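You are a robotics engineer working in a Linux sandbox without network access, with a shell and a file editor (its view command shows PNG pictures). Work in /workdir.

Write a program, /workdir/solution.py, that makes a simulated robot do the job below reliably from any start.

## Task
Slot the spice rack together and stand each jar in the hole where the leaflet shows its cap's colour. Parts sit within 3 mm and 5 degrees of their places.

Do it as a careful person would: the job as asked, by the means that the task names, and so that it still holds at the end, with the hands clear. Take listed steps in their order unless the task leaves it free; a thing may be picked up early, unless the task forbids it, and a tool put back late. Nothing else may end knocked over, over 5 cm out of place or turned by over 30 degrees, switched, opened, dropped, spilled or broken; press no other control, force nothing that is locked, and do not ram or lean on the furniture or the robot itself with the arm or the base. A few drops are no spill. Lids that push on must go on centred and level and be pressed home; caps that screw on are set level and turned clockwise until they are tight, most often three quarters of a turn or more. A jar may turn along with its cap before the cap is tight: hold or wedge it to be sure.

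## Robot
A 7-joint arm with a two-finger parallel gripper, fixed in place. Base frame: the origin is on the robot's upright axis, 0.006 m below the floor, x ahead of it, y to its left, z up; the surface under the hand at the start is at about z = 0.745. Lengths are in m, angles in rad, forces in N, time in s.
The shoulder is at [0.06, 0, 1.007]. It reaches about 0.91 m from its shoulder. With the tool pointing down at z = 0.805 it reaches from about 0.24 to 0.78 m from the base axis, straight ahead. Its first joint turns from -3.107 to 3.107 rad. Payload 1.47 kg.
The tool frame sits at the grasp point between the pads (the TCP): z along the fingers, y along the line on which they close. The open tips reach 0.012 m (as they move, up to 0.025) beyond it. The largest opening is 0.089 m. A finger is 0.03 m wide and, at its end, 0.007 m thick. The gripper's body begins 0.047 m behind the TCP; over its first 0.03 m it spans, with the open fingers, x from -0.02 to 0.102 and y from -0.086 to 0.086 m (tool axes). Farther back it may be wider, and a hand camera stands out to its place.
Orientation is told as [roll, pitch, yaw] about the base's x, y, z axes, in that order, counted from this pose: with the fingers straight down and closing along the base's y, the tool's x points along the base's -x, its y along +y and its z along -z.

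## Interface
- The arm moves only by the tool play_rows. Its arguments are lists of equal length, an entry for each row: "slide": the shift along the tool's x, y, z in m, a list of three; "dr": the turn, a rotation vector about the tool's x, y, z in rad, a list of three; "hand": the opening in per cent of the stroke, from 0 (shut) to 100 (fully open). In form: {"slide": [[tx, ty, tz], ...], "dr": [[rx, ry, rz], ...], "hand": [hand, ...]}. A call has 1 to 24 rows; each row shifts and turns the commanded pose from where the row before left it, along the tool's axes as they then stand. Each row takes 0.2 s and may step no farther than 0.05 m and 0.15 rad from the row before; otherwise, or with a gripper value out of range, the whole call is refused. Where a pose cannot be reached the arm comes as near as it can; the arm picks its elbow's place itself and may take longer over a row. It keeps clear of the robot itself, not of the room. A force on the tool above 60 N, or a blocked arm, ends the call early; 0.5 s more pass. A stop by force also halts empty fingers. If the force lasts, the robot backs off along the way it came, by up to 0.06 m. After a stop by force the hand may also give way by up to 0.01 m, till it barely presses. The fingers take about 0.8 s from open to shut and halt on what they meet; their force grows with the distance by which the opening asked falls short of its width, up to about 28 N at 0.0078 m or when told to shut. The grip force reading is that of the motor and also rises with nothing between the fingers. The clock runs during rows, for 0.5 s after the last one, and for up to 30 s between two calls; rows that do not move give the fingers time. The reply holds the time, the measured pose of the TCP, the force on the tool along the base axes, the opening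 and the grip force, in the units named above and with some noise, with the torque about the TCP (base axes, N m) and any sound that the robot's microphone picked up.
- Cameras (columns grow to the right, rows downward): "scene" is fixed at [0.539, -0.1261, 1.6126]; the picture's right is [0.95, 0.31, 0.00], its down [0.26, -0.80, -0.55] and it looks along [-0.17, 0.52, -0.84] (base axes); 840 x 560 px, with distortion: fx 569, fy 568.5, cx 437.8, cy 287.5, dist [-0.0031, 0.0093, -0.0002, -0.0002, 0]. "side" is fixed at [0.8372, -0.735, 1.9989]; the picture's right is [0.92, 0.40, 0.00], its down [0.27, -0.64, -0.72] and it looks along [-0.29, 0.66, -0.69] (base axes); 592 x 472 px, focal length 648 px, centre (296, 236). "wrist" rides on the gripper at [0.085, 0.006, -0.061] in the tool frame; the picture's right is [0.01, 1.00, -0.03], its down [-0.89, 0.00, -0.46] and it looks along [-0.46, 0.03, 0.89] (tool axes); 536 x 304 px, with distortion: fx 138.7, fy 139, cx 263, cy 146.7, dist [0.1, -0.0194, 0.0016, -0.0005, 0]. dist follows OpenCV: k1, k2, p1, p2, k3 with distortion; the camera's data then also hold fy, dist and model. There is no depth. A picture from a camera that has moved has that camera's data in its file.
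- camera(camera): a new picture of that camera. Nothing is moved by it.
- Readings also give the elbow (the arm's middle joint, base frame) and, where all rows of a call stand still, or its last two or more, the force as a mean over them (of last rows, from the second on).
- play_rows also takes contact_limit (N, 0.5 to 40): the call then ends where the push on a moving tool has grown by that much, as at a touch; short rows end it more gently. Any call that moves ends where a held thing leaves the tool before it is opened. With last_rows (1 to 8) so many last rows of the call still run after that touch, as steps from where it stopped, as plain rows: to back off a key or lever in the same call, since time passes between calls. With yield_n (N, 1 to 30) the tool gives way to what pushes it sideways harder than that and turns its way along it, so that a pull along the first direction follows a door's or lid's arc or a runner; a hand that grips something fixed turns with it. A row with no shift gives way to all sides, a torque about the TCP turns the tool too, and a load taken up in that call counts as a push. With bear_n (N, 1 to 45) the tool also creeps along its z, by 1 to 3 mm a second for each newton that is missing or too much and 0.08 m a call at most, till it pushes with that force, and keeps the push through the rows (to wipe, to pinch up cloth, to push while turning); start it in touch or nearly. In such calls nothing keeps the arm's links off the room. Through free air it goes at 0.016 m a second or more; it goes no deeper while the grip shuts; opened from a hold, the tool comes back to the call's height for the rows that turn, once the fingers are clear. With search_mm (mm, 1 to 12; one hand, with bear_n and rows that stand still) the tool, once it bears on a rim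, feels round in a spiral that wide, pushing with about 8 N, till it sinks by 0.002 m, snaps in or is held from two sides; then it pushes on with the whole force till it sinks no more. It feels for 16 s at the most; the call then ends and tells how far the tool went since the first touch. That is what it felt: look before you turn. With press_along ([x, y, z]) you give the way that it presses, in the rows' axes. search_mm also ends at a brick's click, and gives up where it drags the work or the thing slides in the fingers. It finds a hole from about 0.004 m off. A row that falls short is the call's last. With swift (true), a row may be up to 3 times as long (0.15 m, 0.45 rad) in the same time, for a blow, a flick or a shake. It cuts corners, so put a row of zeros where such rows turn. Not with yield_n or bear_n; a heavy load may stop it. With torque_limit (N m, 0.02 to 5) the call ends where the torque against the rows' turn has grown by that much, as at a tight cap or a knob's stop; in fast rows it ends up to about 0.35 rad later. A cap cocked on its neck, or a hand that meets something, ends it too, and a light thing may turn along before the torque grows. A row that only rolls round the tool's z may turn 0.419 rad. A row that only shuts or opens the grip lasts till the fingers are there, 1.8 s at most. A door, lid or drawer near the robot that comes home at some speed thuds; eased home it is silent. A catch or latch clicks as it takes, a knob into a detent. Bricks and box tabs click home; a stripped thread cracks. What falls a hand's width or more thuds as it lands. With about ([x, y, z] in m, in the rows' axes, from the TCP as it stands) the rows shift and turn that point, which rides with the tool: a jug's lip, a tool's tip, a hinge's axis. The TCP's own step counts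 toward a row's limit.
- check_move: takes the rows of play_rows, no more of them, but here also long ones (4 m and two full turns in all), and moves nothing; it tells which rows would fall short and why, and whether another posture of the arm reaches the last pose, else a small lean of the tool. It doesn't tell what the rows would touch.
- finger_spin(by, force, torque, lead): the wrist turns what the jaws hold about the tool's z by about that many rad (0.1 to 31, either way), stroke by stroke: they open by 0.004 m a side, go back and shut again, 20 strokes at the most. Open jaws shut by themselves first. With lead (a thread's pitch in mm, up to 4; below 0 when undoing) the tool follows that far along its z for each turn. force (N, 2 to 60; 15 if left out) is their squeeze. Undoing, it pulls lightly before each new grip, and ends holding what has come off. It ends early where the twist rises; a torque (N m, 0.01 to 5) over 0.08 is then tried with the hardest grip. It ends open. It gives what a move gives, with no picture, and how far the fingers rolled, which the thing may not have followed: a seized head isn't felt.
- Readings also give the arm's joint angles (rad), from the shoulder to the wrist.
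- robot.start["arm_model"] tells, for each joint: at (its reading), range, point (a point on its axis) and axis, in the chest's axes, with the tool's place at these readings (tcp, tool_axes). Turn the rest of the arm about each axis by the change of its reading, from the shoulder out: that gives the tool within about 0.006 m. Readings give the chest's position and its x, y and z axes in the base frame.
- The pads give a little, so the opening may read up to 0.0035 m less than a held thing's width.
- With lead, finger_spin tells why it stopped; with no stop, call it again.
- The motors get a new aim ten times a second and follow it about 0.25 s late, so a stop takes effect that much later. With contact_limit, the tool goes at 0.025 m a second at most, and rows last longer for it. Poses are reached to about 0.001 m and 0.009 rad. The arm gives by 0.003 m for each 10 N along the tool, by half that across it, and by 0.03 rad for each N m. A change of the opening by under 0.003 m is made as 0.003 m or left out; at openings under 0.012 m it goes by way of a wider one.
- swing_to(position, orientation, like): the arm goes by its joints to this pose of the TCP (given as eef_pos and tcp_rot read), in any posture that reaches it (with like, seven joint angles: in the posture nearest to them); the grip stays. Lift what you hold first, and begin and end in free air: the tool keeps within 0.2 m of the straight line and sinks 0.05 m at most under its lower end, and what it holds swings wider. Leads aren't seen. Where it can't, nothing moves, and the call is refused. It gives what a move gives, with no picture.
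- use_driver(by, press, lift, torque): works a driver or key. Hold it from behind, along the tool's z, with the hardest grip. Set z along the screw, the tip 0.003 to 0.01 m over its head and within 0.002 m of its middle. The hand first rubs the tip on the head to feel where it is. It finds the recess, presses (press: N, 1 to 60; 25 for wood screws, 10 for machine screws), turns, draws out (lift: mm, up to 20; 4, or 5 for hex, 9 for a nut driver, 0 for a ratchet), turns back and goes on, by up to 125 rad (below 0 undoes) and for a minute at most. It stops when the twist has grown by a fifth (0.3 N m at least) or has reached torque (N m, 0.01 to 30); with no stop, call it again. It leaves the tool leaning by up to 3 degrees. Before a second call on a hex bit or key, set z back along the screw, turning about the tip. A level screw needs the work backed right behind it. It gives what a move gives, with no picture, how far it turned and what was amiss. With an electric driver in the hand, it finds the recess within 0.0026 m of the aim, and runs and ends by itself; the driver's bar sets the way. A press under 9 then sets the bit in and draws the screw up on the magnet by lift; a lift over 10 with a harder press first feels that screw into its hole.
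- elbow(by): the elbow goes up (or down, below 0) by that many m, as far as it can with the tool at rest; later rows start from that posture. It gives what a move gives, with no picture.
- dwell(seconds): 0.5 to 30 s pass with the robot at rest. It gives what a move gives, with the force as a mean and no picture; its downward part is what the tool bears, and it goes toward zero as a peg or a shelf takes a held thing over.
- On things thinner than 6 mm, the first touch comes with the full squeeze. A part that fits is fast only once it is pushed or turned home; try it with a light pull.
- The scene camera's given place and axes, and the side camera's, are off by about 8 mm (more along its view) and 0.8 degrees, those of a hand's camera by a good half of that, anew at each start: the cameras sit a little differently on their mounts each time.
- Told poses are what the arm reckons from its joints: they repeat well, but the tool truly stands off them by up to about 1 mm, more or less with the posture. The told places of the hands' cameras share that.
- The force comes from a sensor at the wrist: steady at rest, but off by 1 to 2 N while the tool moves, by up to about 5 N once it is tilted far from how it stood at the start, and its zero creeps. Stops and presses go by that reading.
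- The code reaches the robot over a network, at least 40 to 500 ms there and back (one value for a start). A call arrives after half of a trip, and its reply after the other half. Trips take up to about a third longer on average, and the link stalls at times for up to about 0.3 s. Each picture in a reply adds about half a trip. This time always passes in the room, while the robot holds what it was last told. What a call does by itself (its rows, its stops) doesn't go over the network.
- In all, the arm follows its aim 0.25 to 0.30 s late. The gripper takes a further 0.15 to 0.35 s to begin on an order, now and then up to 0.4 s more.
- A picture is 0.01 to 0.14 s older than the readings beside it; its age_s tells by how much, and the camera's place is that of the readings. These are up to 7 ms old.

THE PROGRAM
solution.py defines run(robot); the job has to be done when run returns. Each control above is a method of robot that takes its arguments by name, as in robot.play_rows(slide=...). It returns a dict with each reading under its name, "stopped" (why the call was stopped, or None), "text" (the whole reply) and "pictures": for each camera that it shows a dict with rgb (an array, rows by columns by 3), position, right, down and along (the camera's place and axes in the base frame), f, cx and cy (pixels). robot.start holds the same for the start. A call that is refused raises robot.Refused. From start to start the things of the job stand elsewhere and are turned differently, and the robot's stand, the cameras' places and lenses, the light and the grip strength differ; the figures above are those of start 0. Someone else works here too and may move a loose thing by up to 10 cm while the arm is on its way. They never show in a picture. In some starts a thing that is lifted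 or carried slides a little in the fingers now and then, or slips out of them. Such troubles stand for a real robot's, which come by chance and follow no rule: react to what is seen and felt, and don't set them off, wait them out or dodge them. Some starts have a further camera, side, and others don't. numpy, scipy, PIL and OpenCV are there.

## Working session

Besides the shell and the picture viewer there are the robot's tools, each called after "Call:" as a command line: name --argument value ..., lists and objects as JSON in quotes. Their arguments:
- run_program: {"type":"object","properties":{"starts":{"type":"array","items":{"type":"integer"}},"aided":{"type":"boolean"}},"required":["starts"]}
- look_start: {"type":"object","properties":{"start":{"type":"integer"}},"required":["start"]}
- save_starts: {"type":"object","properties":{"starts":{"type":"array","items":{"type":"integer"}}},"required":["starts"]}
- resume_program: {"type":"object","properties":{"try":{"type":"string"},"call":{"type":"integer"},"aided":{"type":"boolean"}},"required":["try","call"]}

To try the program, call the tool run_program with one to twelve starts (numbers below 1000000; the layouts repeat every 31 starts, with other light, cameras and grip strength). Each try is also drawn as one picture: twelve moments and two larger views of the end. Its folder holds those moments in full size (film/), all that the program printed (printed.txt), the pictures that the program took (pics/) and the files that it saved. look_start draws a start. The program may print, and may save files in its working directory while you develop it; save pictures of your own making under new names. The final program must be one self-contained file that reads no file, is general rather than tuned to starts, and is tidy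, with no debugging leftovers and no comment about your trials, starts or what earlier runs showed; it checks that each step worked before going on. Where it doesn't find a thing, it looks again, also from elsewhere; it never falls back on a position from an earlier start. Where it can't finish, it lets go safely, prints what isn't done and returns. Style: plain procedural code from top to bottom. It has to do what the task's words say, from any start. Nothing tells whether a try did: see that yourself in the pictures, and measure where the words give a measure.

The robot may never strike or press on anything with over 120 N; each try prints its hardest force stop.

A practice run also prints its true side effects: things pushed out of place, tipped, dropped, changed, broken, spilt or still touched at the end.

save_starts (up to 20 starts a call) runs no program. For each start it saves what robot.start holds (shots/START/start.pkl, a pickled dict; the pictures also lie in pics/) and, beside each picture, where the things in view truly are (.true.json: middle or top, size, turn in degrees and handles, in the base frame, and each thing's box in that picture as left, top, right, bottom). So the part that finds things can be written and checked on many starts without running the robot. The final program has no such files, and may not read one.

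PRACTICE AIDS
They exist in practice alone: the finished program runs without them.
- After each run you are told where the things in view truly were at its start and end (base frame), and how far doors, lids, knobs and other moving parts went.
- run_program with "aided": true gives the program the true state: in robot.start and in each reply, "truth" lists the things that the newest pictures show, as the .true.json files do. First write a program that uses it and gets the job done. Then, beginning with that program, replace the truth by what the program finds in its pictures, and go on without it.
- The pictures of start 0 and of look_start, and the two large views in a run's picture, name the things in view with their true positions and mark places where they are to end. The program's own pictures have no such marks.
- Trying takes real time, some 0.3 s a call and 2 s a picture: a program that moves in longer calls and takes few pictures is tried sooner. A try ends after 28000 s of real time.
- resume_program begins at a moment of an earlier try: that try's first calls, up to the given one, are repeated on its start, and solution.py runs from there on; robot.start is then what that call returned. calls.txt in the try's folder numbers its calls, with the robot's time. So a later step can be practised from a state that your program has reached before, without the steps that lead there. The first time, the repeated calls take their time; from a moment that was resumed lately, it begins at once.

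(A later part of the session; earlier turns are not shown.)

```bash
cd /workdir && cat src/c_search.py src/d_motion.py
```

```text
# ---------------------------------------------------------------- colours
# A tone is a hue and its spread in degrees, a saturation, and a brightness against the table's.

CAPS = {"red": (-1, 9, 0.6, 0.9), "orange": (25, 9, 0.62, 1.15), "yellow": (57, 9, 0.68, 1.1),
        "green": (132, 20, 0.45, 0.75), "teal": (193, 10, 0.6, 0.9), "blue": (224, 9, 0.63, 1.0),
        "purple": (260, 11, 0.53, 0.85), "pink": (320, 18, 0.3, 1.1), "brown": (20, 12, 0.4, 0.55),
        "black": (0, 1000, 0.13, 0.35)}
TONES = {"dark wood": (26, 10, 0.42, 0.72), "light wood": (38, 9, 0.42, 0.72), **CAPS}


def tone_misfit(colours, tone):
    """How far a grid of colours lies from a tone, in squared spreads."""
    hue, saturation, value = cv2.split(cv2.cvtColor(np.asarray(colours, np.float32), cv2.COLOR_RGB2HSV))
    return (((hue - tone[0] + 180) % 360 - 180) ** 2 / tone[1] ** 2
            + ((saturation - tone[2]) / 0.17) ** 2 + (np.log(value / tone[3]) / 0.4) ** 2)


def coloured_points(kind):
    """Points on a thing's skin that bear its colour, in its own millimetres."""
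    half = SHAPES[kind]["half"][2]
    if kind == "jar":
        layers = [(circle(0, 0, 14), half), (circle(0, 0, JAR_RADIUS), half - CAP_HEIGHT / 2)]
    else:
        layers = [(SHAPES[kind]["inner"][::7], z) for z in (-half, half)]
    return np.vstack([np.c_[points, np.full(len(points), z)] for points, z in layers])


def colours_of(w, shots, thing):
    """The colours that the pictures show on a board or a cap; white if they show none of it."""
    points = outward(thing["pose"], coloured_points(thing["kind"]) * w["mm"])
    return np.vstack([colours_at(w, shot, points[in_sight(w, shot, thing, points)]) for shot in shots] + [np.ones(3)])


# ---------------------------------------------------------------- searching the table

CELL = 0.003
UPRIGHT_MAP, TONE_MAP = 16, 17

# The merits at which a thing counts as still there, and as plainly found.
ENOUGH = {"foot": 0.55, "holder": 0.45, "shelf": 0.4, "side": 0.35, "riser": 0.4, "jar": 0.4, "plan": 0.6}
PLAIN = {"foot": 0.72, "holder": 0.6, "shelf": 0.55, "side": 0.47, "riser": 0.55, "jar": 0.62}

# The attitudes in which a thing can rest, with the height of its middle over the table; the usual one comes first.
RESTS = {"foot": [(FLAT, FOOT_HEIGHT / 2)],
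         "holder": [(FLAT, TRAY + BATTEN + BOARD / 2), (FLAT, BOARD)],
         "shelf": [(FLAT, TRAY + BATTEN + BOARD / 2), (FLAT, BOARD)],
         "side": [(ON_EDGE, TRAY + SIDE_HEIGHT / 2), (FLAT, TRAY), (FACE_DOWN, TRAY)],
         "riser": [(ON_EDGE, TRAY + RISER_HEIGHT / 2), (FLAT, TRAY)],
         "jar": [(FLAT, (TRAY + JAR_HEIGHT) / 2), (ON_EDGE, TRAY / 2 + JAR_RADIUS)]}


def clear_of_robot(w, shot):
    """A quarter-size mask of where the robot does not block a picture."""
    if "clear" not in shot:
        rows, columns = np.mgrid[:shot["image"].shape[0]:4, :shot["image"].shape[1]:4]
        far = camera_pose(w, shot)[:3, 3] + 1.5 * sight_lines(w, shot, np.c_[columns.ravel(), rows.ravel()])
        shot["clear"] = cv2.erode(1 - behind_robot(w, shot, far).reshape(rows.shape).astype(np.float32), None)
    return shot["clear"]


def layer_maps(w, shots, grid, tone):
    """What the pictures together show on a level grid: level edges of 16 directions, upright edges, a tone."""
    level, upright, toned, count = 0, 0, 0, 0.15 * len(shots)
    for shot in shots:
        pixels = project(w, shot, grid)
        seen = cv2.erode(in_picture(shot, pixels) * sample(clear_of_robot(w, shot), pixels / 4), None)
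        colours = sample(cv2.GaussianBlur(shot["image"], (0, 0), 0.8), pixels)
        channels = cv2.transform(colours, TO_EDGE_CHANNELS)
        runs = (cv2.Sobel(channels, -1, 0, 1) - 1j * cv2.Sobel(channels, -1, 1, 0)) ** 2
        runs = seen * runs.sum(2) / (np.abs(runs).sum(2) + 0.06)
        away = (grid - camera_pose(w, shot)[:3, 3]) @ [1, 1j, 0]
        level = level + runs
        upright = upright + (runs * np.conj(away) / (away + 1e-9)).real
        toned = toned + 2 * seen * np.exp(-tone_misfit(colours, tone) / 4)
        count = count + seen
    maps = [(level * np.exp(-1j * k * np.pi / 8)).real for k in range(16)] + [upright, toned]
    maps = [(summed / count).astype(np.float32) for summed in maps]
    return [edges - 0.7 * cv2.GaussianBlur(edges, (0, 0), 4) for edges in maps[:-1]] + maps[-1:]


def template(w, kind, attitude):
    """A thing's telltale points about its middle, the directions of its edges there, and the maps they belong in."""
    shape = SHAPES[kind]
    if kind == "jar":
        edges, tangents = jar_edges(attitude[2] * 1e4 + 0.1)[:2]
        core = np.c_[circle(0, 0, 6), np.full(32, (JAR_HEIGHT - CAP_HEIGHT) / 2)]
    else:
        edges = np.c_[shape["rim"], np.full(len(shape["rim"]), attitude[2, 2] * shape["half"][2])]
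        tangents = np.cross(UP, np.c_[shape["normals"], np.zeros(len(edges))])
        core = coloured_points(kind) * [1, 1, 0]
    edges, tangents, core = edges @ attitude.T, tangents @ attitude.T, core @ attitude.T
    steep = np.abs(tangents[:, 2])
    use = np.flatnonzero(((steep < 0.3) | (steep > 0.85)) & (edges[:, 2] > -25))
    use = use[::1 + len(use) // 100]
    core = core[np.linspace(0, len(core) - 1, len(use) // 2).astype(int)]
    return (np.vstack([edges[use], core]) * w["mm"], np.r_[bearing(tangents[use].T), np.zeros(len(core))],
            np.r_[UPRIGHT_MAP * (steep[use] > 0.85), np.full(len(core), TONE_MAP)])


def likely_poses(w, shots, thing, attitude, middle, span):
    """Poses of one attitude, level with a middle and within a span of it, ranked by how well a thing matches."""
    points, runs, fixed_maps = template(w, thing["kind"], attitude)
    spacing = np.where(fixed_maps, 0.016, 0.002)
    layers = np.round(np.round(points[:, 2] / spacing) * spacing, 3)
    border = int(np.linalg.norm(points[:, :2], axis=1).max() / CELL) + 1
    line = np.arange(-border - span // CELL, border + span // CELL + 1) * CELL
    grid = middle + np.stack(np.meshgrid(line, line, 0.0), -1)[:, :, 0]
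    maps = {z: layer_maps(w, shots, grid + z * UP, TONES[thing["tone"]]) for z in set(layers)}
    size = len(line) - 2 * border
    best, best_yaw = np.full((size, size), -np.inf, np.float32), np.zeros((size, size))
    for yaw in np.arange(0, 2 * np.pi, 1.6 / border):
        cells = border + np.round(points @ turn(yaw * UP).T / CELL).astype(int)
        numbers = np.where(fixed_maps, fixed_maps, np.round((runs + yaw) * 16 / np.pi).astype(int) % 16)
        score = np.zeros_like(best)
        for (x, y, _), z, number in zip(cells, layers, numbers):
            score += maps[z][number][y:y + size, x:x + size]
        best_yaw[score > best] = yaw
        best = np.maximum(best, score)
    peaks = sorted(map(tuple, np.argwhere(best == ndimage.maximum_filter(best, 7))), key=lambda peak: -best[peak])
    return [frame(grid[y + border, x + border], turn(best_yaw[y, x] * UP) @ attitude) for y, x in peaks[:80]]


def overlaps(w, thing, pose):
    """Whether a thing at this pose would share its room with one that is known."""
    shape = SHAPES[thing["kind"]]
    flat = shape["inner"]
    points = outward(pose, np.vstack([np.c_[flat, np.full(len(flat), z * shape["half"][2])]
                                      for z in (-0.7, 0, 0.7)]) * w["mm"])
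    return any(np.mean(distance_to(w, other, points) < 0.001) > 0.08
               for other in w["things"] if other is not thing and other["pose"] is not None)


def shows_holes(w, shots, board):
    """Whether a board that has just been fitted fits about as well with a holder's round holes."""
    as_fitted = dict(board)
    board["kind"] = "holder"
    fit(w, shots, [([board], RESTING)], (2, 1))
    support = board["support"]
    board.update(as_fitted)
    return support > 0.8 * board["support"]


def cap_contrast(w, shots, jar):
    """How much more a lying jar's neck differs in colour from its cap than from its base."""
    rings = [outward(jar["pose"], np.c_[circle(0, 0, JAR_RADIUS), np.full(32, z)] * w["mm"]) for z in (33, 19, -34)]
    on_top = rings[1][:, 2] > rings[1][:, 2].mean() + 0.008
    gains = [0.0]
    for shot in shots:
        seen = on_top & np.all([in_sight(w, shot, jar, ring) for ring in rings], 0)
        cap, neck, base = [np.log(colours_at(w, shot, ring[seen])) for ring in rings]
        gains += list(np.linalg.norm(neck - cap, axis=1) - np.linalg.norm(neck - base, axis=1))
    return np.median(gains)


def merit(w, shots, thing):
    """How well a thing that has just been fitted is borne out by its edges and, away from glare, by its colour."""
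    if thing["kind"] == "shelf" and thing["home"] is None and shows_holes(w, shots, thing):
        return 0.0
    doubt = np.percentile(tone_misfit([colours_of(w, shots, thing)], TONES[thing["tone"]]), 30) / 30
    if thing["kind"] == "jar" and thing["pose"][2, 2] < 0.5:
        doubt += np.clip(-0.05 - cap_contrast(w, shots, thing), 0, 0.2)
    return thing["support"] * np.exp(-doubt)


def best_match(w, shots, thing, poses, stiffness):
    """Fit a thing from each of several poses; gives the best merit and its pose."""
    trials = [(0, None)]
    for pose in poses:
        thing["pose"] = pose
        fit(w, shots, [([thing], stiffness)], (6, 4, 2, 1))
        if not overlaps(w, thing, thing["pose"]):
            trials.append((merit(w, shots, thing), thing["pose"]))
    thing["pose"] = None
    trace("match", thing["name"], len(trials) - 1, np.argmax([t[0] for t in trials]), np.round(sorted(t[0] for t in trials)[::-1][:6], 2))
    return max(trials, key=lambda trial: trial[0])


def in_the_open(w, place):
    """Whether a place lies neither at the robot's base nor behind the leaflet's face."""
    if w["leaflet"]["pose"] is not None:
        x, _, z = inward(w["leaflet"]["pose"], place)
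        if abs(x) < SHAPES["leaflet"]["half"][0] * w["mm"] and z < 0:
            return False
    return np.hypot(place[0], place[1]) > 0.2


def match_at_rest(w, shots, thing, rest, middle, span, count):
    """The best merit and pose among some likely places of a thing that rests in one way."""
    attitude, height = rest
    poses = likely_poses(w, shots, thing, attitude, np.r_[middle[:2], w["table"] + height * w["mm"]], span)
    poses = [pose for pose in poses if in_the_open(w, pose[:3, 3]) and not overlaps(w, thing, pose)][:count]
    if thing["kind"] == "jar" and attitude is ON_EDGE:
        poses = [pose @ frame(z * UP, way) for pose in poses for way in (FLAT, FACE_DOWN) for z in (-0.01, 0, 0.01)]
    return best_match(w, shots, thing, poses, RESTING if rest is RESTS[thing["kind"]][0] else TUMBLED)


def search(w, shots, things, middle, span, least_demand):
    """Find those of the things whose places are unknown, the plain cases first."""
    for demand, rests, count in [(1, 1, 3), (1, 3, 6), (least_demand, 3, 24)]:
        for thing in things:
            if thing["pose"] is None:
                matches = [match_at_rest(w, shots, thing, rest, middle, span, count)
                           for rest in RESTS[thing["kind"]][:rests]]
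                found, pose = max(matches, key=lambda match: match[0])
                thing["pose"] = pose if found > demand * PLAIN[thing["kind"]] else None
        sort_out_caps(w, shots, [thing for thing in things if thing["kind"] == "jar"])


def sort_out_caps(w, shots, jars):
    """Share out the places found among the jars so that the caps' colours agree best."""
    found = [jar for jar in jars if jar["pose"] is not None]
    if found:
        colours = [[np.median(colours_of(w, shots, jar), axis=0) for jar in found]]
        poses = [jar["pose"] for jar in found]
        pairs = dict(zip(*linear_sum_assignment([tone_misfit(colours, TONES[jar["tone"]])[0] for jar in jars])))
        for i, jar in enumerate(jars):
            jar["pose"] = poses[pairs[i]] if i in pairs else None


def view_middle(w, shot):
    """The point at the table's height on which a camera is aimed."""
    camera = camera_pose(w, shot)
    return camera[:3, 3] + camera[:3, 2] * (w["table"] - camera[2, 3]) / camera[2, 2]


def spot_foot(w, shot):
    """The pose at which one picture alone shows the rack's foot, and the kit's scale with it; None if it does not."""
    foot = dict(w["foot"])
    alone = dict(w, things=[foot])
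    middle = view_middle(w, shot) + FOOT_HEIGHT / 2 * MM * UP
    span = 0.35 * np.linalg.norm(middle - shot["told"][:3, 3])
    trials = []
    for scale in np.linspace(0.85, 1.15, 10):
        alone["mm"] = scale * MM
        poses = likely_poses(alone, [shot], foot, FLAT, middle, span)
        trials.append(best_match(alone, [shot], foot, poses[:2], RESTING) + (alone["mm"],))
    found, pose, scale = max(trials, key=lambda trial: trial[0])
    trace("spot", "foot", [found])
    return (pose, scale) if found > ENOUGH["foot"] else None


def calibrate(w, shots):
    """Fit the foot, the kit's scale and the cameras' mounts to pictures of the foot from all round."""
    spots = [(shot, spot_foot(w, shot)) for shot in shots]
    spots = [(shot, *spot) for shot, spot in spots if spot]
    agreeing = max(([spot for spot in spots if apart(spot[1], pose) < 0.05 and spot[1][:3, 0] @ pose[:3, 0] > 0.99]
                    for _, pose, _ in spots), key=len, default=[])
    if len(agreeing) < 5:
        return False
    foot = w["foot"]
    foot["pose"], w["mm"] = agreeing[0][1], np.median([scale for _, _, scale in agreeing])
    for shot, pose, scale in agreeing:
        seen = inverse(camera_pose(w, shot)) @ pose
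        seen[:3, 3] *= w["mm"] / scale
        shot["drift"] = inverse(camera_pose(w, shot)) @ foot["pose"] @ inverse(seen)
    fit(w, [shot for shot, _, _ in agreeing], [([foot], leeway([20] * 3, [0.02, 0.02, 5]))], (4, 4, 3, 2, 1.5), CAMERAS, True)
    w["table"] = foot["pose"][2, 3] - FOOT_HEIGHT / 2 * w["mm"]
    trace("cal", "agree", [len(agreeing) / 100, foot["support"]])
    return foot["support"] > ENOUGH["foot"]


def read_leaflet(w, shots):
    """Find the leaflet's plan; gives the cap's colour for each hole, or None if it cannot be read for sure."""
    plan = dict(kind="plan", name="plan", tone="light wood", pose=None)
    paper = dict(w, mm=MM, things=w["things"] + [plan])
    middle = np.r_[w["foot"]["pose"][:2, 3], w["table"] + PLAN_HEIGHT * MM]
    poses = [pose for pose in likely_poses(paper, shots, plan, LEANING, middle, 0.45)
             if all(distance_to(w, thing, pose[:3, 3]) > 0.03 for thing in w["things"]
                    if thing["pose"] is not None and thing["kind"] != "jar")]
    found, plan["pose"] = best_match(paper, shots, plan, poses[:5], RESTING)
    if found < ENOUGH["plan"]:
        return None
    fit(paper, shots, [([plan], TUMBLED)], (3, 2, 1.5, 1), scale=True)
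    w["leaflet"]["pose"] = plan["pose"] @ frame(PLAN_TO_MIDDLE * paper["mm"])
    colours = []
    for spots in [circle(*dot, 4) for dot in DOTS] + [oblong(0, 0, 142, 60)]:
        points = outward(plan["pose"], np.c_[spots, np.ones(len(spots))] * paper["mm"])
        seen = np.vstack([colours_at(w, shot, points[in_sight(paper, shot, plan, points)]) for shot in shots])
< truncated lines 281-339 >
...w["held"]
    if load is not None:
        load["pose"], w["spot"] = tool @ w["grip"], tool[:3, 3]
        if reply["gripper_width"] < 1.5 * MM or "left the tool" in (reply["stopped"] or ""):
            load["pose"], w["held"], w["opening"] = None, None, load["opening"]
            raise RuntimeError(f"the {load['name']} has slipped out of the fingers")


def play(w, poses, **options):
    """Run the tool through poses and let it settle. Gives False if the robot stopped on the way."""
    poses = poses + poses[-1:] * 2
    for first in range(0, len(poses), 24):
        rows = poses[first:first + 24]
        steps = [inverse(a) @ b for a, b in zip([w["aim"]] + rows, rows)]
        reply = w["robot"].play_rows(slide=[step[:3, 3].tolist() for step in steps],
                                     dr=[rotvec(step).tolist() for step in steps],
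                                     hand=[100 * float(w["opening"] / WIDEST)] * len(rows), **options)
        note_reply(w, reply, rows[-1])
        if reply["stopped"] or apart(w["aim"], rows[-1]) > 0.01:
            return False
    return True


def move(w, poses):
    """Run the tool through poses in free air; if it is stopped, it backs off along the way that it came."""
    poses = [w["aim"]] + [pose for a, b in zip([w["aim"]] + poses, poses) for pose in straight(a, b, 0.036)]
    if not play(w, poses[1:]):
        why = w["now"]["stopped"] or "out of reach"
        reached = np.argmin([apart(pose, w["aim"]) for pose in poses])
        play(w, straight(w["aim"], poses[max(reached - 1, 0)]))
        raise RuntimeError(f"the arm did not get where it was sent ({why})")


def creep(w, goal, push):
    """Go slowly towards a pose. Gives False if something pushes back with that many newtons first."""
    return play(w, straight(w["aim"], goal, 0.004), contact_limit=push)


def rise(w, height):
    move(w, [eased(w, pose) for pose in straight(w["aim"], shifted(w["aim"], height * UP), 0.015)])


def set_jaws(w, opening):
    w["opening"] = min(opening, WIDEST)
    play(w, [w["aim"]])


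def obstacles(w, but=None):
    return [thing for thing in w["things"] + [w["leaflet"]]
            if thing["pose"] is not None and thing is not w["held"] and thing is not but]


def room(w, things, points, radii=0.0):
    """The least distance of points, or of balls round them, from things; no more than 5 cm is told."""
    low, high = points.min(0), points.max(0)
    gaps = [0.05]
    for thing in things:
        place, size = thing["pose"][:3, 3], np.abs(thing["pose"][:3, :3]) @ SHAPES[thing["kind"]]["half"] * w["mm"]
        if np.all(np.abs(np.clip(place, low, high) - place) < size + np.max(radii) + 0.05):
            gaps.append(np.min(distance_to(w, thing, points) - radii))
    return min(gaps)


def mind_cabinet(w, kind, pose):
    """Set the wall cabinet's lower front edge by where the foot or the leaflet is seen."""
    along = pose[:3, 0] * np.copysign(1, cross(pose[:3, 0], pose[:3, 3])[2])
    level = frame(np.r_[pose[:2, 3], w["table"]], turn(bearing(along) * UP))
    w["cabinet"] = level @ frame([0, CABINET_BEHIND[kind], CABINET_HEIGHT])


def headroom(w, tool):
    """How far the arm stays under the wall cabinet, or under a steep slope in front of it, at a tool pose."""
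    centres, radii = arm_balls(tool, posture(tool)[0])
    x, y, z = inward(w["cabinet"], centres).T
    return np.min(1.5 * np.maximum(-y - 0.1 * np.abs(x) - radii, 0) - z - radii)


def links_clear(w, things, tool):
    """Whether the arm's links keep well clear of the table, the cabinet and things at a tool pose."""
    centres, radii = arm_balls(tool, posture(tool)[0])
    lowest = (centres[:, 2] - radii)[np.hypot(*(centres - SHOULDER).T[:2]) > 0.15]
    return room(w, things, centres, radii) > 0.005 and np.all(lowest > w["table"] + 0.02) and headroom(w, tool) >= 0


def at_ease(tool):
    """Whether the arm takes a tool pose away from its limits and from a straight wrist."""
    _, stretch, bend, twist = posture(tool)
    heading = to_polar(tool)[3]
    return 0.19 < stretch < FULL_STRETCH and bend > 0.15 and abs(heading + wrap(twist - heading)) < 2.97


def eased(w, tool):
    """A tool pose in free air, drawn in, leant or lowered until the arm gets there with its wrist bent and free."""
    for count in range(100):
        _, stretch, bend, _ = posture(tool)
        inwards = unit((SHOULDER - tool[:3, 3]) * [1, 1, 0])
        lean = 1.5 * DEG * cross(UP, inwards)
        if stretch > FULL_STRETCH + 0.002:
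            tool = shifted(tool, 0.003 * inwards)
        elif bend < 0.12:
            tool = turned(tool, -lean, tool[:3, 3])
        elif headroom(w, tool) >= 0:
            break
        elif count < 14 and bend > 0.3:
            tool = turned(tool, lean, tool[:3, 3])
        else:
            tool = shifted(tool, -0.003 * UP)
    return tool


def over_jars(w):
    """A height that clears a jar wherever it may have been put."""
    return w["table"] + (TRAY + JAR_HEIGHT) * w["mm"] + 0.015


def travel(w, goal):
    """Go to a tool pose in free air: up, across at the least height that clears everything, and down.

    Where there is room, a load goes high enough to clear things even if it slides down in the fingers.
    """
    things, start, hand = obstacles(w), w["aim"], hand_points(w["now"]["gripper_width"], 0.012)
    load = hand[:0] if w["held"] is None else outward(w["grip"], surface_points(w, w["held"]["kind"]))
    for sag, height in itertools.product((0.025, 0), max(start[2, 3], goal[2, 3]) + np.arange(0, 0.3, 0.01)):
        first, last = [shifted(pose, (height - pose[2, 3]) * UP) for pose in (start, goal)]
        across = [first] + arc(first, last)
        for pose in across:
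            pose = eased(w, pose)
            body = np.vstack([outward(pose, hand), outward(pose, load) - sag * UP])
            if body[:, 2].min() < over_jars(w) or room(w, things, body) < 0.018 or not links_clear(w, things, pose):
                break
        else:
            move(w, [eased(w, pose) for pose in straight(start, first) + across + [last] + straight(last, goal)])
            if abs(w["now"]["joint angles"][2]) > 0.6:
                trace("elbow", w["now"]["joint angles"])
                note_reply(w, w["robot"].elbow(by=0.1), w["aim"])
            trace("nosag") if not sag else 0
            return
    raise RuntimeError("there is no free way for the arm")


def stand_back(w):
    """Go to a pose that leaves the table in view, and unwind the arm's joints there."""
    azimuth = to_polar(w["aim"])[0]
    try:
        travel(w, from_polar(azimuth, 0.33, 1.08, 0))
    finally:
        if w["aim"][2, 3] > w["table"] + 0.25 and np.abs(w["now"]["joint angles"][2::2]).max() > 0.5:
            with contextlib.suppress(w["robot"].Refused):
                reply = w["robot"].swing_to(position=w["now"]["eef_pos"], orientation=w["now"]["tcp_rot"],
                                            like=[azimuth, -0.5, 0, 2.2, 0, 1.4, 0])
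                note_reply(w, reply, tool_pose(reply))


# ---------------------------------------------------------------- looking

ROUND_THE_FOOT = [(2.3, 0, 0.24), (1.5, 0.45, 0.26), (1.2, -0.1, 0.23), (0, 0.3, 0.26),
                  (0, -0.1, 0.23), (-1.2, -0.1, 0.23), (-1.5, 0.45, 0.26), (-2.3, 0, 0.24)]
OVER_THE_TABLE = [(0.27, -0.1, 0), (0.25, 0.08, 0), (0, -0.14, 0), (-0.28, -0.06, 0)]
ROUND_THE_TABLE = [(-0.3, -0.2, 0), (-0.25, 0.15, 0), (0.08, 0.2, 0), (0.33, 0.2, 0), (0.33, -0.2, 0), (0, -0.25, 0)]


def look(w, cameras=CAMERAS):
    return [make_shot(w, name, w["robot"].camera(camera=name)["pictures"][name]) for name in cameras]


def look_at(w, point, heading, pitch, height, cameras=("wrist",)):
    """Take pictures with the hand's camera aimed at a point from a height, or from as near there as the arm gets."""
    axes = facing(bearing(point - SHOULDER) + heading, pitch)
    sight = axes @ w["sight"]
    polar = to_polar(frame(point + sight * height / sight[2] - axes @ CAMERA_IN_TOOL, axes))
    polar[1] = max(polar[1], 0.33)
    hand = hand_points(WIDEST, 0.012)
    for back in np.arange(0, polar[1] - 0.325, 0.01):
        tool = from_polar(*polar + [0, -back, 0.3 * back, 0, 0, 0, 0])
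        if (posture(tool)[1] < FULL_STRETCH - 0.01 and headroom(w, tool) > 0
                and room(w, obstacles(w), outward(tool, hand)) > 0.025):
            break
    if w["held"] is None:
        w["opening"] = WIDEST
    travel(w, tool)
    return look(w, cameras)


def find_foot(w):
    """Find the rack's foot roughly, first from the fixed camera, then from the hand's."""
    shot = make_shot(w, "scene", w["robot"].start["pictures"]["scene"])
    w["middle"] = view_middle(w, shot)
    for heading in (None, 0.0, 1.2, -1.2):
        if heading is None:
            stand_back(w)
        for shot in look(w, ["scene"]) if heading is None else look_at(w, w["middle"], heading, 0.3, 0.42, CAMERAS):
            spot = spot_foot(w, shot)
            if spot:
                w["middle"] = spot[0][:3, 3]
                mind_cabinet(w, "foot", spot[0])
                return
    raise RuntimeError("the rack's foot is not to be seen")


def beds(w):
    """Level places on the trays under the flat boards, the most central first."""
    boards = [thing["pose"] for thing in obstacles(w) if thing["kind"] in ("shelf", "holder")]
    spots = [pose @ frame(np.array([x, 0, -BOARD / 2 - BATTEN]) * w["mm"]) for pose in boards for x in (0, -50, 50)]
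    return sorted(spots, key=lambda spot: sum(apart(spot, other) for other in boards))


def survey(w):
    """Look at the table from all round: fit the cameras, find all things and read the leaflet."""
    for thing in w["things"]:
        thing["pose"] = None
    find_foot(w)
    shots = look(w, ["scene"])
    for heading, pitch, height in ROUND_THE_FOOT:
        shots += look_at(w, w["middle"], heading, pitch, height)
    if not calibrate(w, shots):
        raise RuntimeError("the pictures of the rack's foot do not agree")
    for tour, span, demand in [(OVER_THE_TABLE, 0.45, 1), (ROUND_THE_TABLE, 0.55, 0.75)]:
        for point in outward(w["foot"]["pose"], tour):
            shots += look_at(w, point, 0, 0.25, 0.32)
        search(w, shots, w["things"], w["middle"], span, demand)
        fit(w, shots, [([thing], RESTING) for thing in obstacles(w, w["leaflet"])], (2, 1.5, 1, 1), CAMERAS, True)
        w["table"] = w["foot"]["pose"][2, 3] - FOOT_HEIGHT / 2 * w["mm"]
        w["order"] = read_leaflet(w, shots)
        if w["order"]:
            mind_cabinet(w, "leaflet", w["leaflet"]["pose"])
        trace("survey", w["order"], [thing["name"] for thing in w["things"] if thing["pose"] is None], w["mm"])
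        if w["order"] and all(thing["pose"] is not None for thing in w["things"]):
            break
    if w["order"] is None:
        raise RuntimeError("the leaflet's plan cannot be read")
    w["beds"] = beds(w)


def rack(w):
    """The foot and the boards that have been slotted into it."""
    return [thing for thing in w["things"] if thing["home"] is not None and thing["kind"] != "jar"]


def racked_jars(w):
    return [thing for thing in w["things"] if thing["home"] is not None and thing["kind"] == "jar"]


def loose(w):
    return [thing for thing in w["things"] if thing["home"] is None and thing is not w["held"]]


def refit(w, shots, things, stiffness, guesses=(), reaches=(6, 4, 2, 1)):
    """Fit a rigid group anew, from where it is and from further guesses of its first thing's pose.

    Gives False, and leaves the group as it was, if the pictures do not bear it out.
    """
    before = [thing["pose"] for thing in things]
    best, best_poses = 0.9, before
    for guess in [before[0], *guesses]:
        for thing, pose in zip(things, before):
            thing["pose"] = guess @ inverse(before[0]) @ pose
        fit(w, shots, [(things, stiffness)], reaches)
        found = np.average([merit(w, shots, thing) / ENOUGH[thing["kind"]] for thing in things],
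                           weights=[thing["shown"] + 1 for thing in things])
        trace("refit", things[0]["name"], round(found, 2), [thing["shown"] for thing in things], np.round((inverse(before[0]) @ things[0]["pose"])[:3, 3] / MM, 1), np.round(rotvec(inverse(before[0]) @ things[0]["pose"]) / DEG, 1)) if guess is before[0] or found > best + 0.07 + 20 / (1 + things[0]["shown"]) else 0
        doubt = 0 if guess is before[0] else 0.07 + 20 / (1 + sum(thing["shown"] for thing in things))
        if found - doubt > best:
            best, best_poses = found - doubt, [thing["pose"] for thing in things]
    for thing, pose in zip(things, best_poses):
        thing["pose"] = frame(pose[:3, 3], turn(rotvec(pose)))
    return best_poses is not before


def is_gone(w, shots, thing):
    """Whether pictures that show a thing's place plainly do not show the thing there."""
    pose = thing["pose"]
    fit(w, shots, [([thing], leeway([0.3] * 3, [0.1] * 3))], (2, 1.5))
    found, thing["pose"] = merit(w, shots, thing), pose
    trace("gone?", thing["name"], round(found, 2), thing["shown"]) if found < 0.3 and thing["shown"] > 40 else 0
    return thing["shown"] > 50 and found < 0.4 * ENOUGH[thing["kind"]]


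def follow_rack(w, shots):
    """Measure where the rack now stands; the jars in it go along. Gives False if it is not seen."""
    foot, before = w["foot"], w["foot"]["pose"]
    if not refit(w, shots, rack(w), LEVEL) or foot["support"] < 0.65:
        guesses = likely_poses(w, shots, foot, FLAT, before[:3, 3], 0.13)[:6]
        if not refit(w, shots, rack(w), LEVEL, [pose @ twin for pose in guesses for twin in (np.eye(4), HALF_TURN)]):
            return False
    for jar in racked_jars(w):
        jar["pose"] = foot["pose"] @ inverse(before) @ jar["pose"]
    return True


def look_round(w):
    """Look at the last place of work from several sides, and farther round until every loose thing is found."""
    stand_back(w)
    shots = look(w, ["scene"])
    spot = np.r_[w["spot"][:2], w["table"]]
    tours = [[(spot, heading, pitch, 0.3) for heading, pitch in [(-1.5, 0), (0, 0.1), (0, 0.5), (1.5, 0)]],
             [(point, 0, 0.25, 0.34) for point in outward(w["foot"]["pose"], OVER_THE_TABLE)],
             [(point, 0, 0.25, 0.3) for point in outward(w["foot"]["pose"], ROUND_THE_TABLE)]]
    for tour, scope in zip(tours, [(spot, 0.2, 1), (w["middle"], 0.5, 1), (w["middle"], 0.5, 0.75)]):
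        for view in tour:
            shots += look_at(w, *view)
        follow_rack(w, shots)
        for thing in loose(w):
            if thing["pose"] is not None:
                refit(w, shots, [thing], RESTING)
                if thing["shown"] > 60 and merit(w, shots, thing) < 0.85 * PLAIN[thing["kind"]]:
                    thing["pose"] = None
        search(w, shots, [thing for thing in loose(w) if thing["pose"] is None], *scope)
        if all(thing["pose"] is not None for thing in loose(w)):
            return
```

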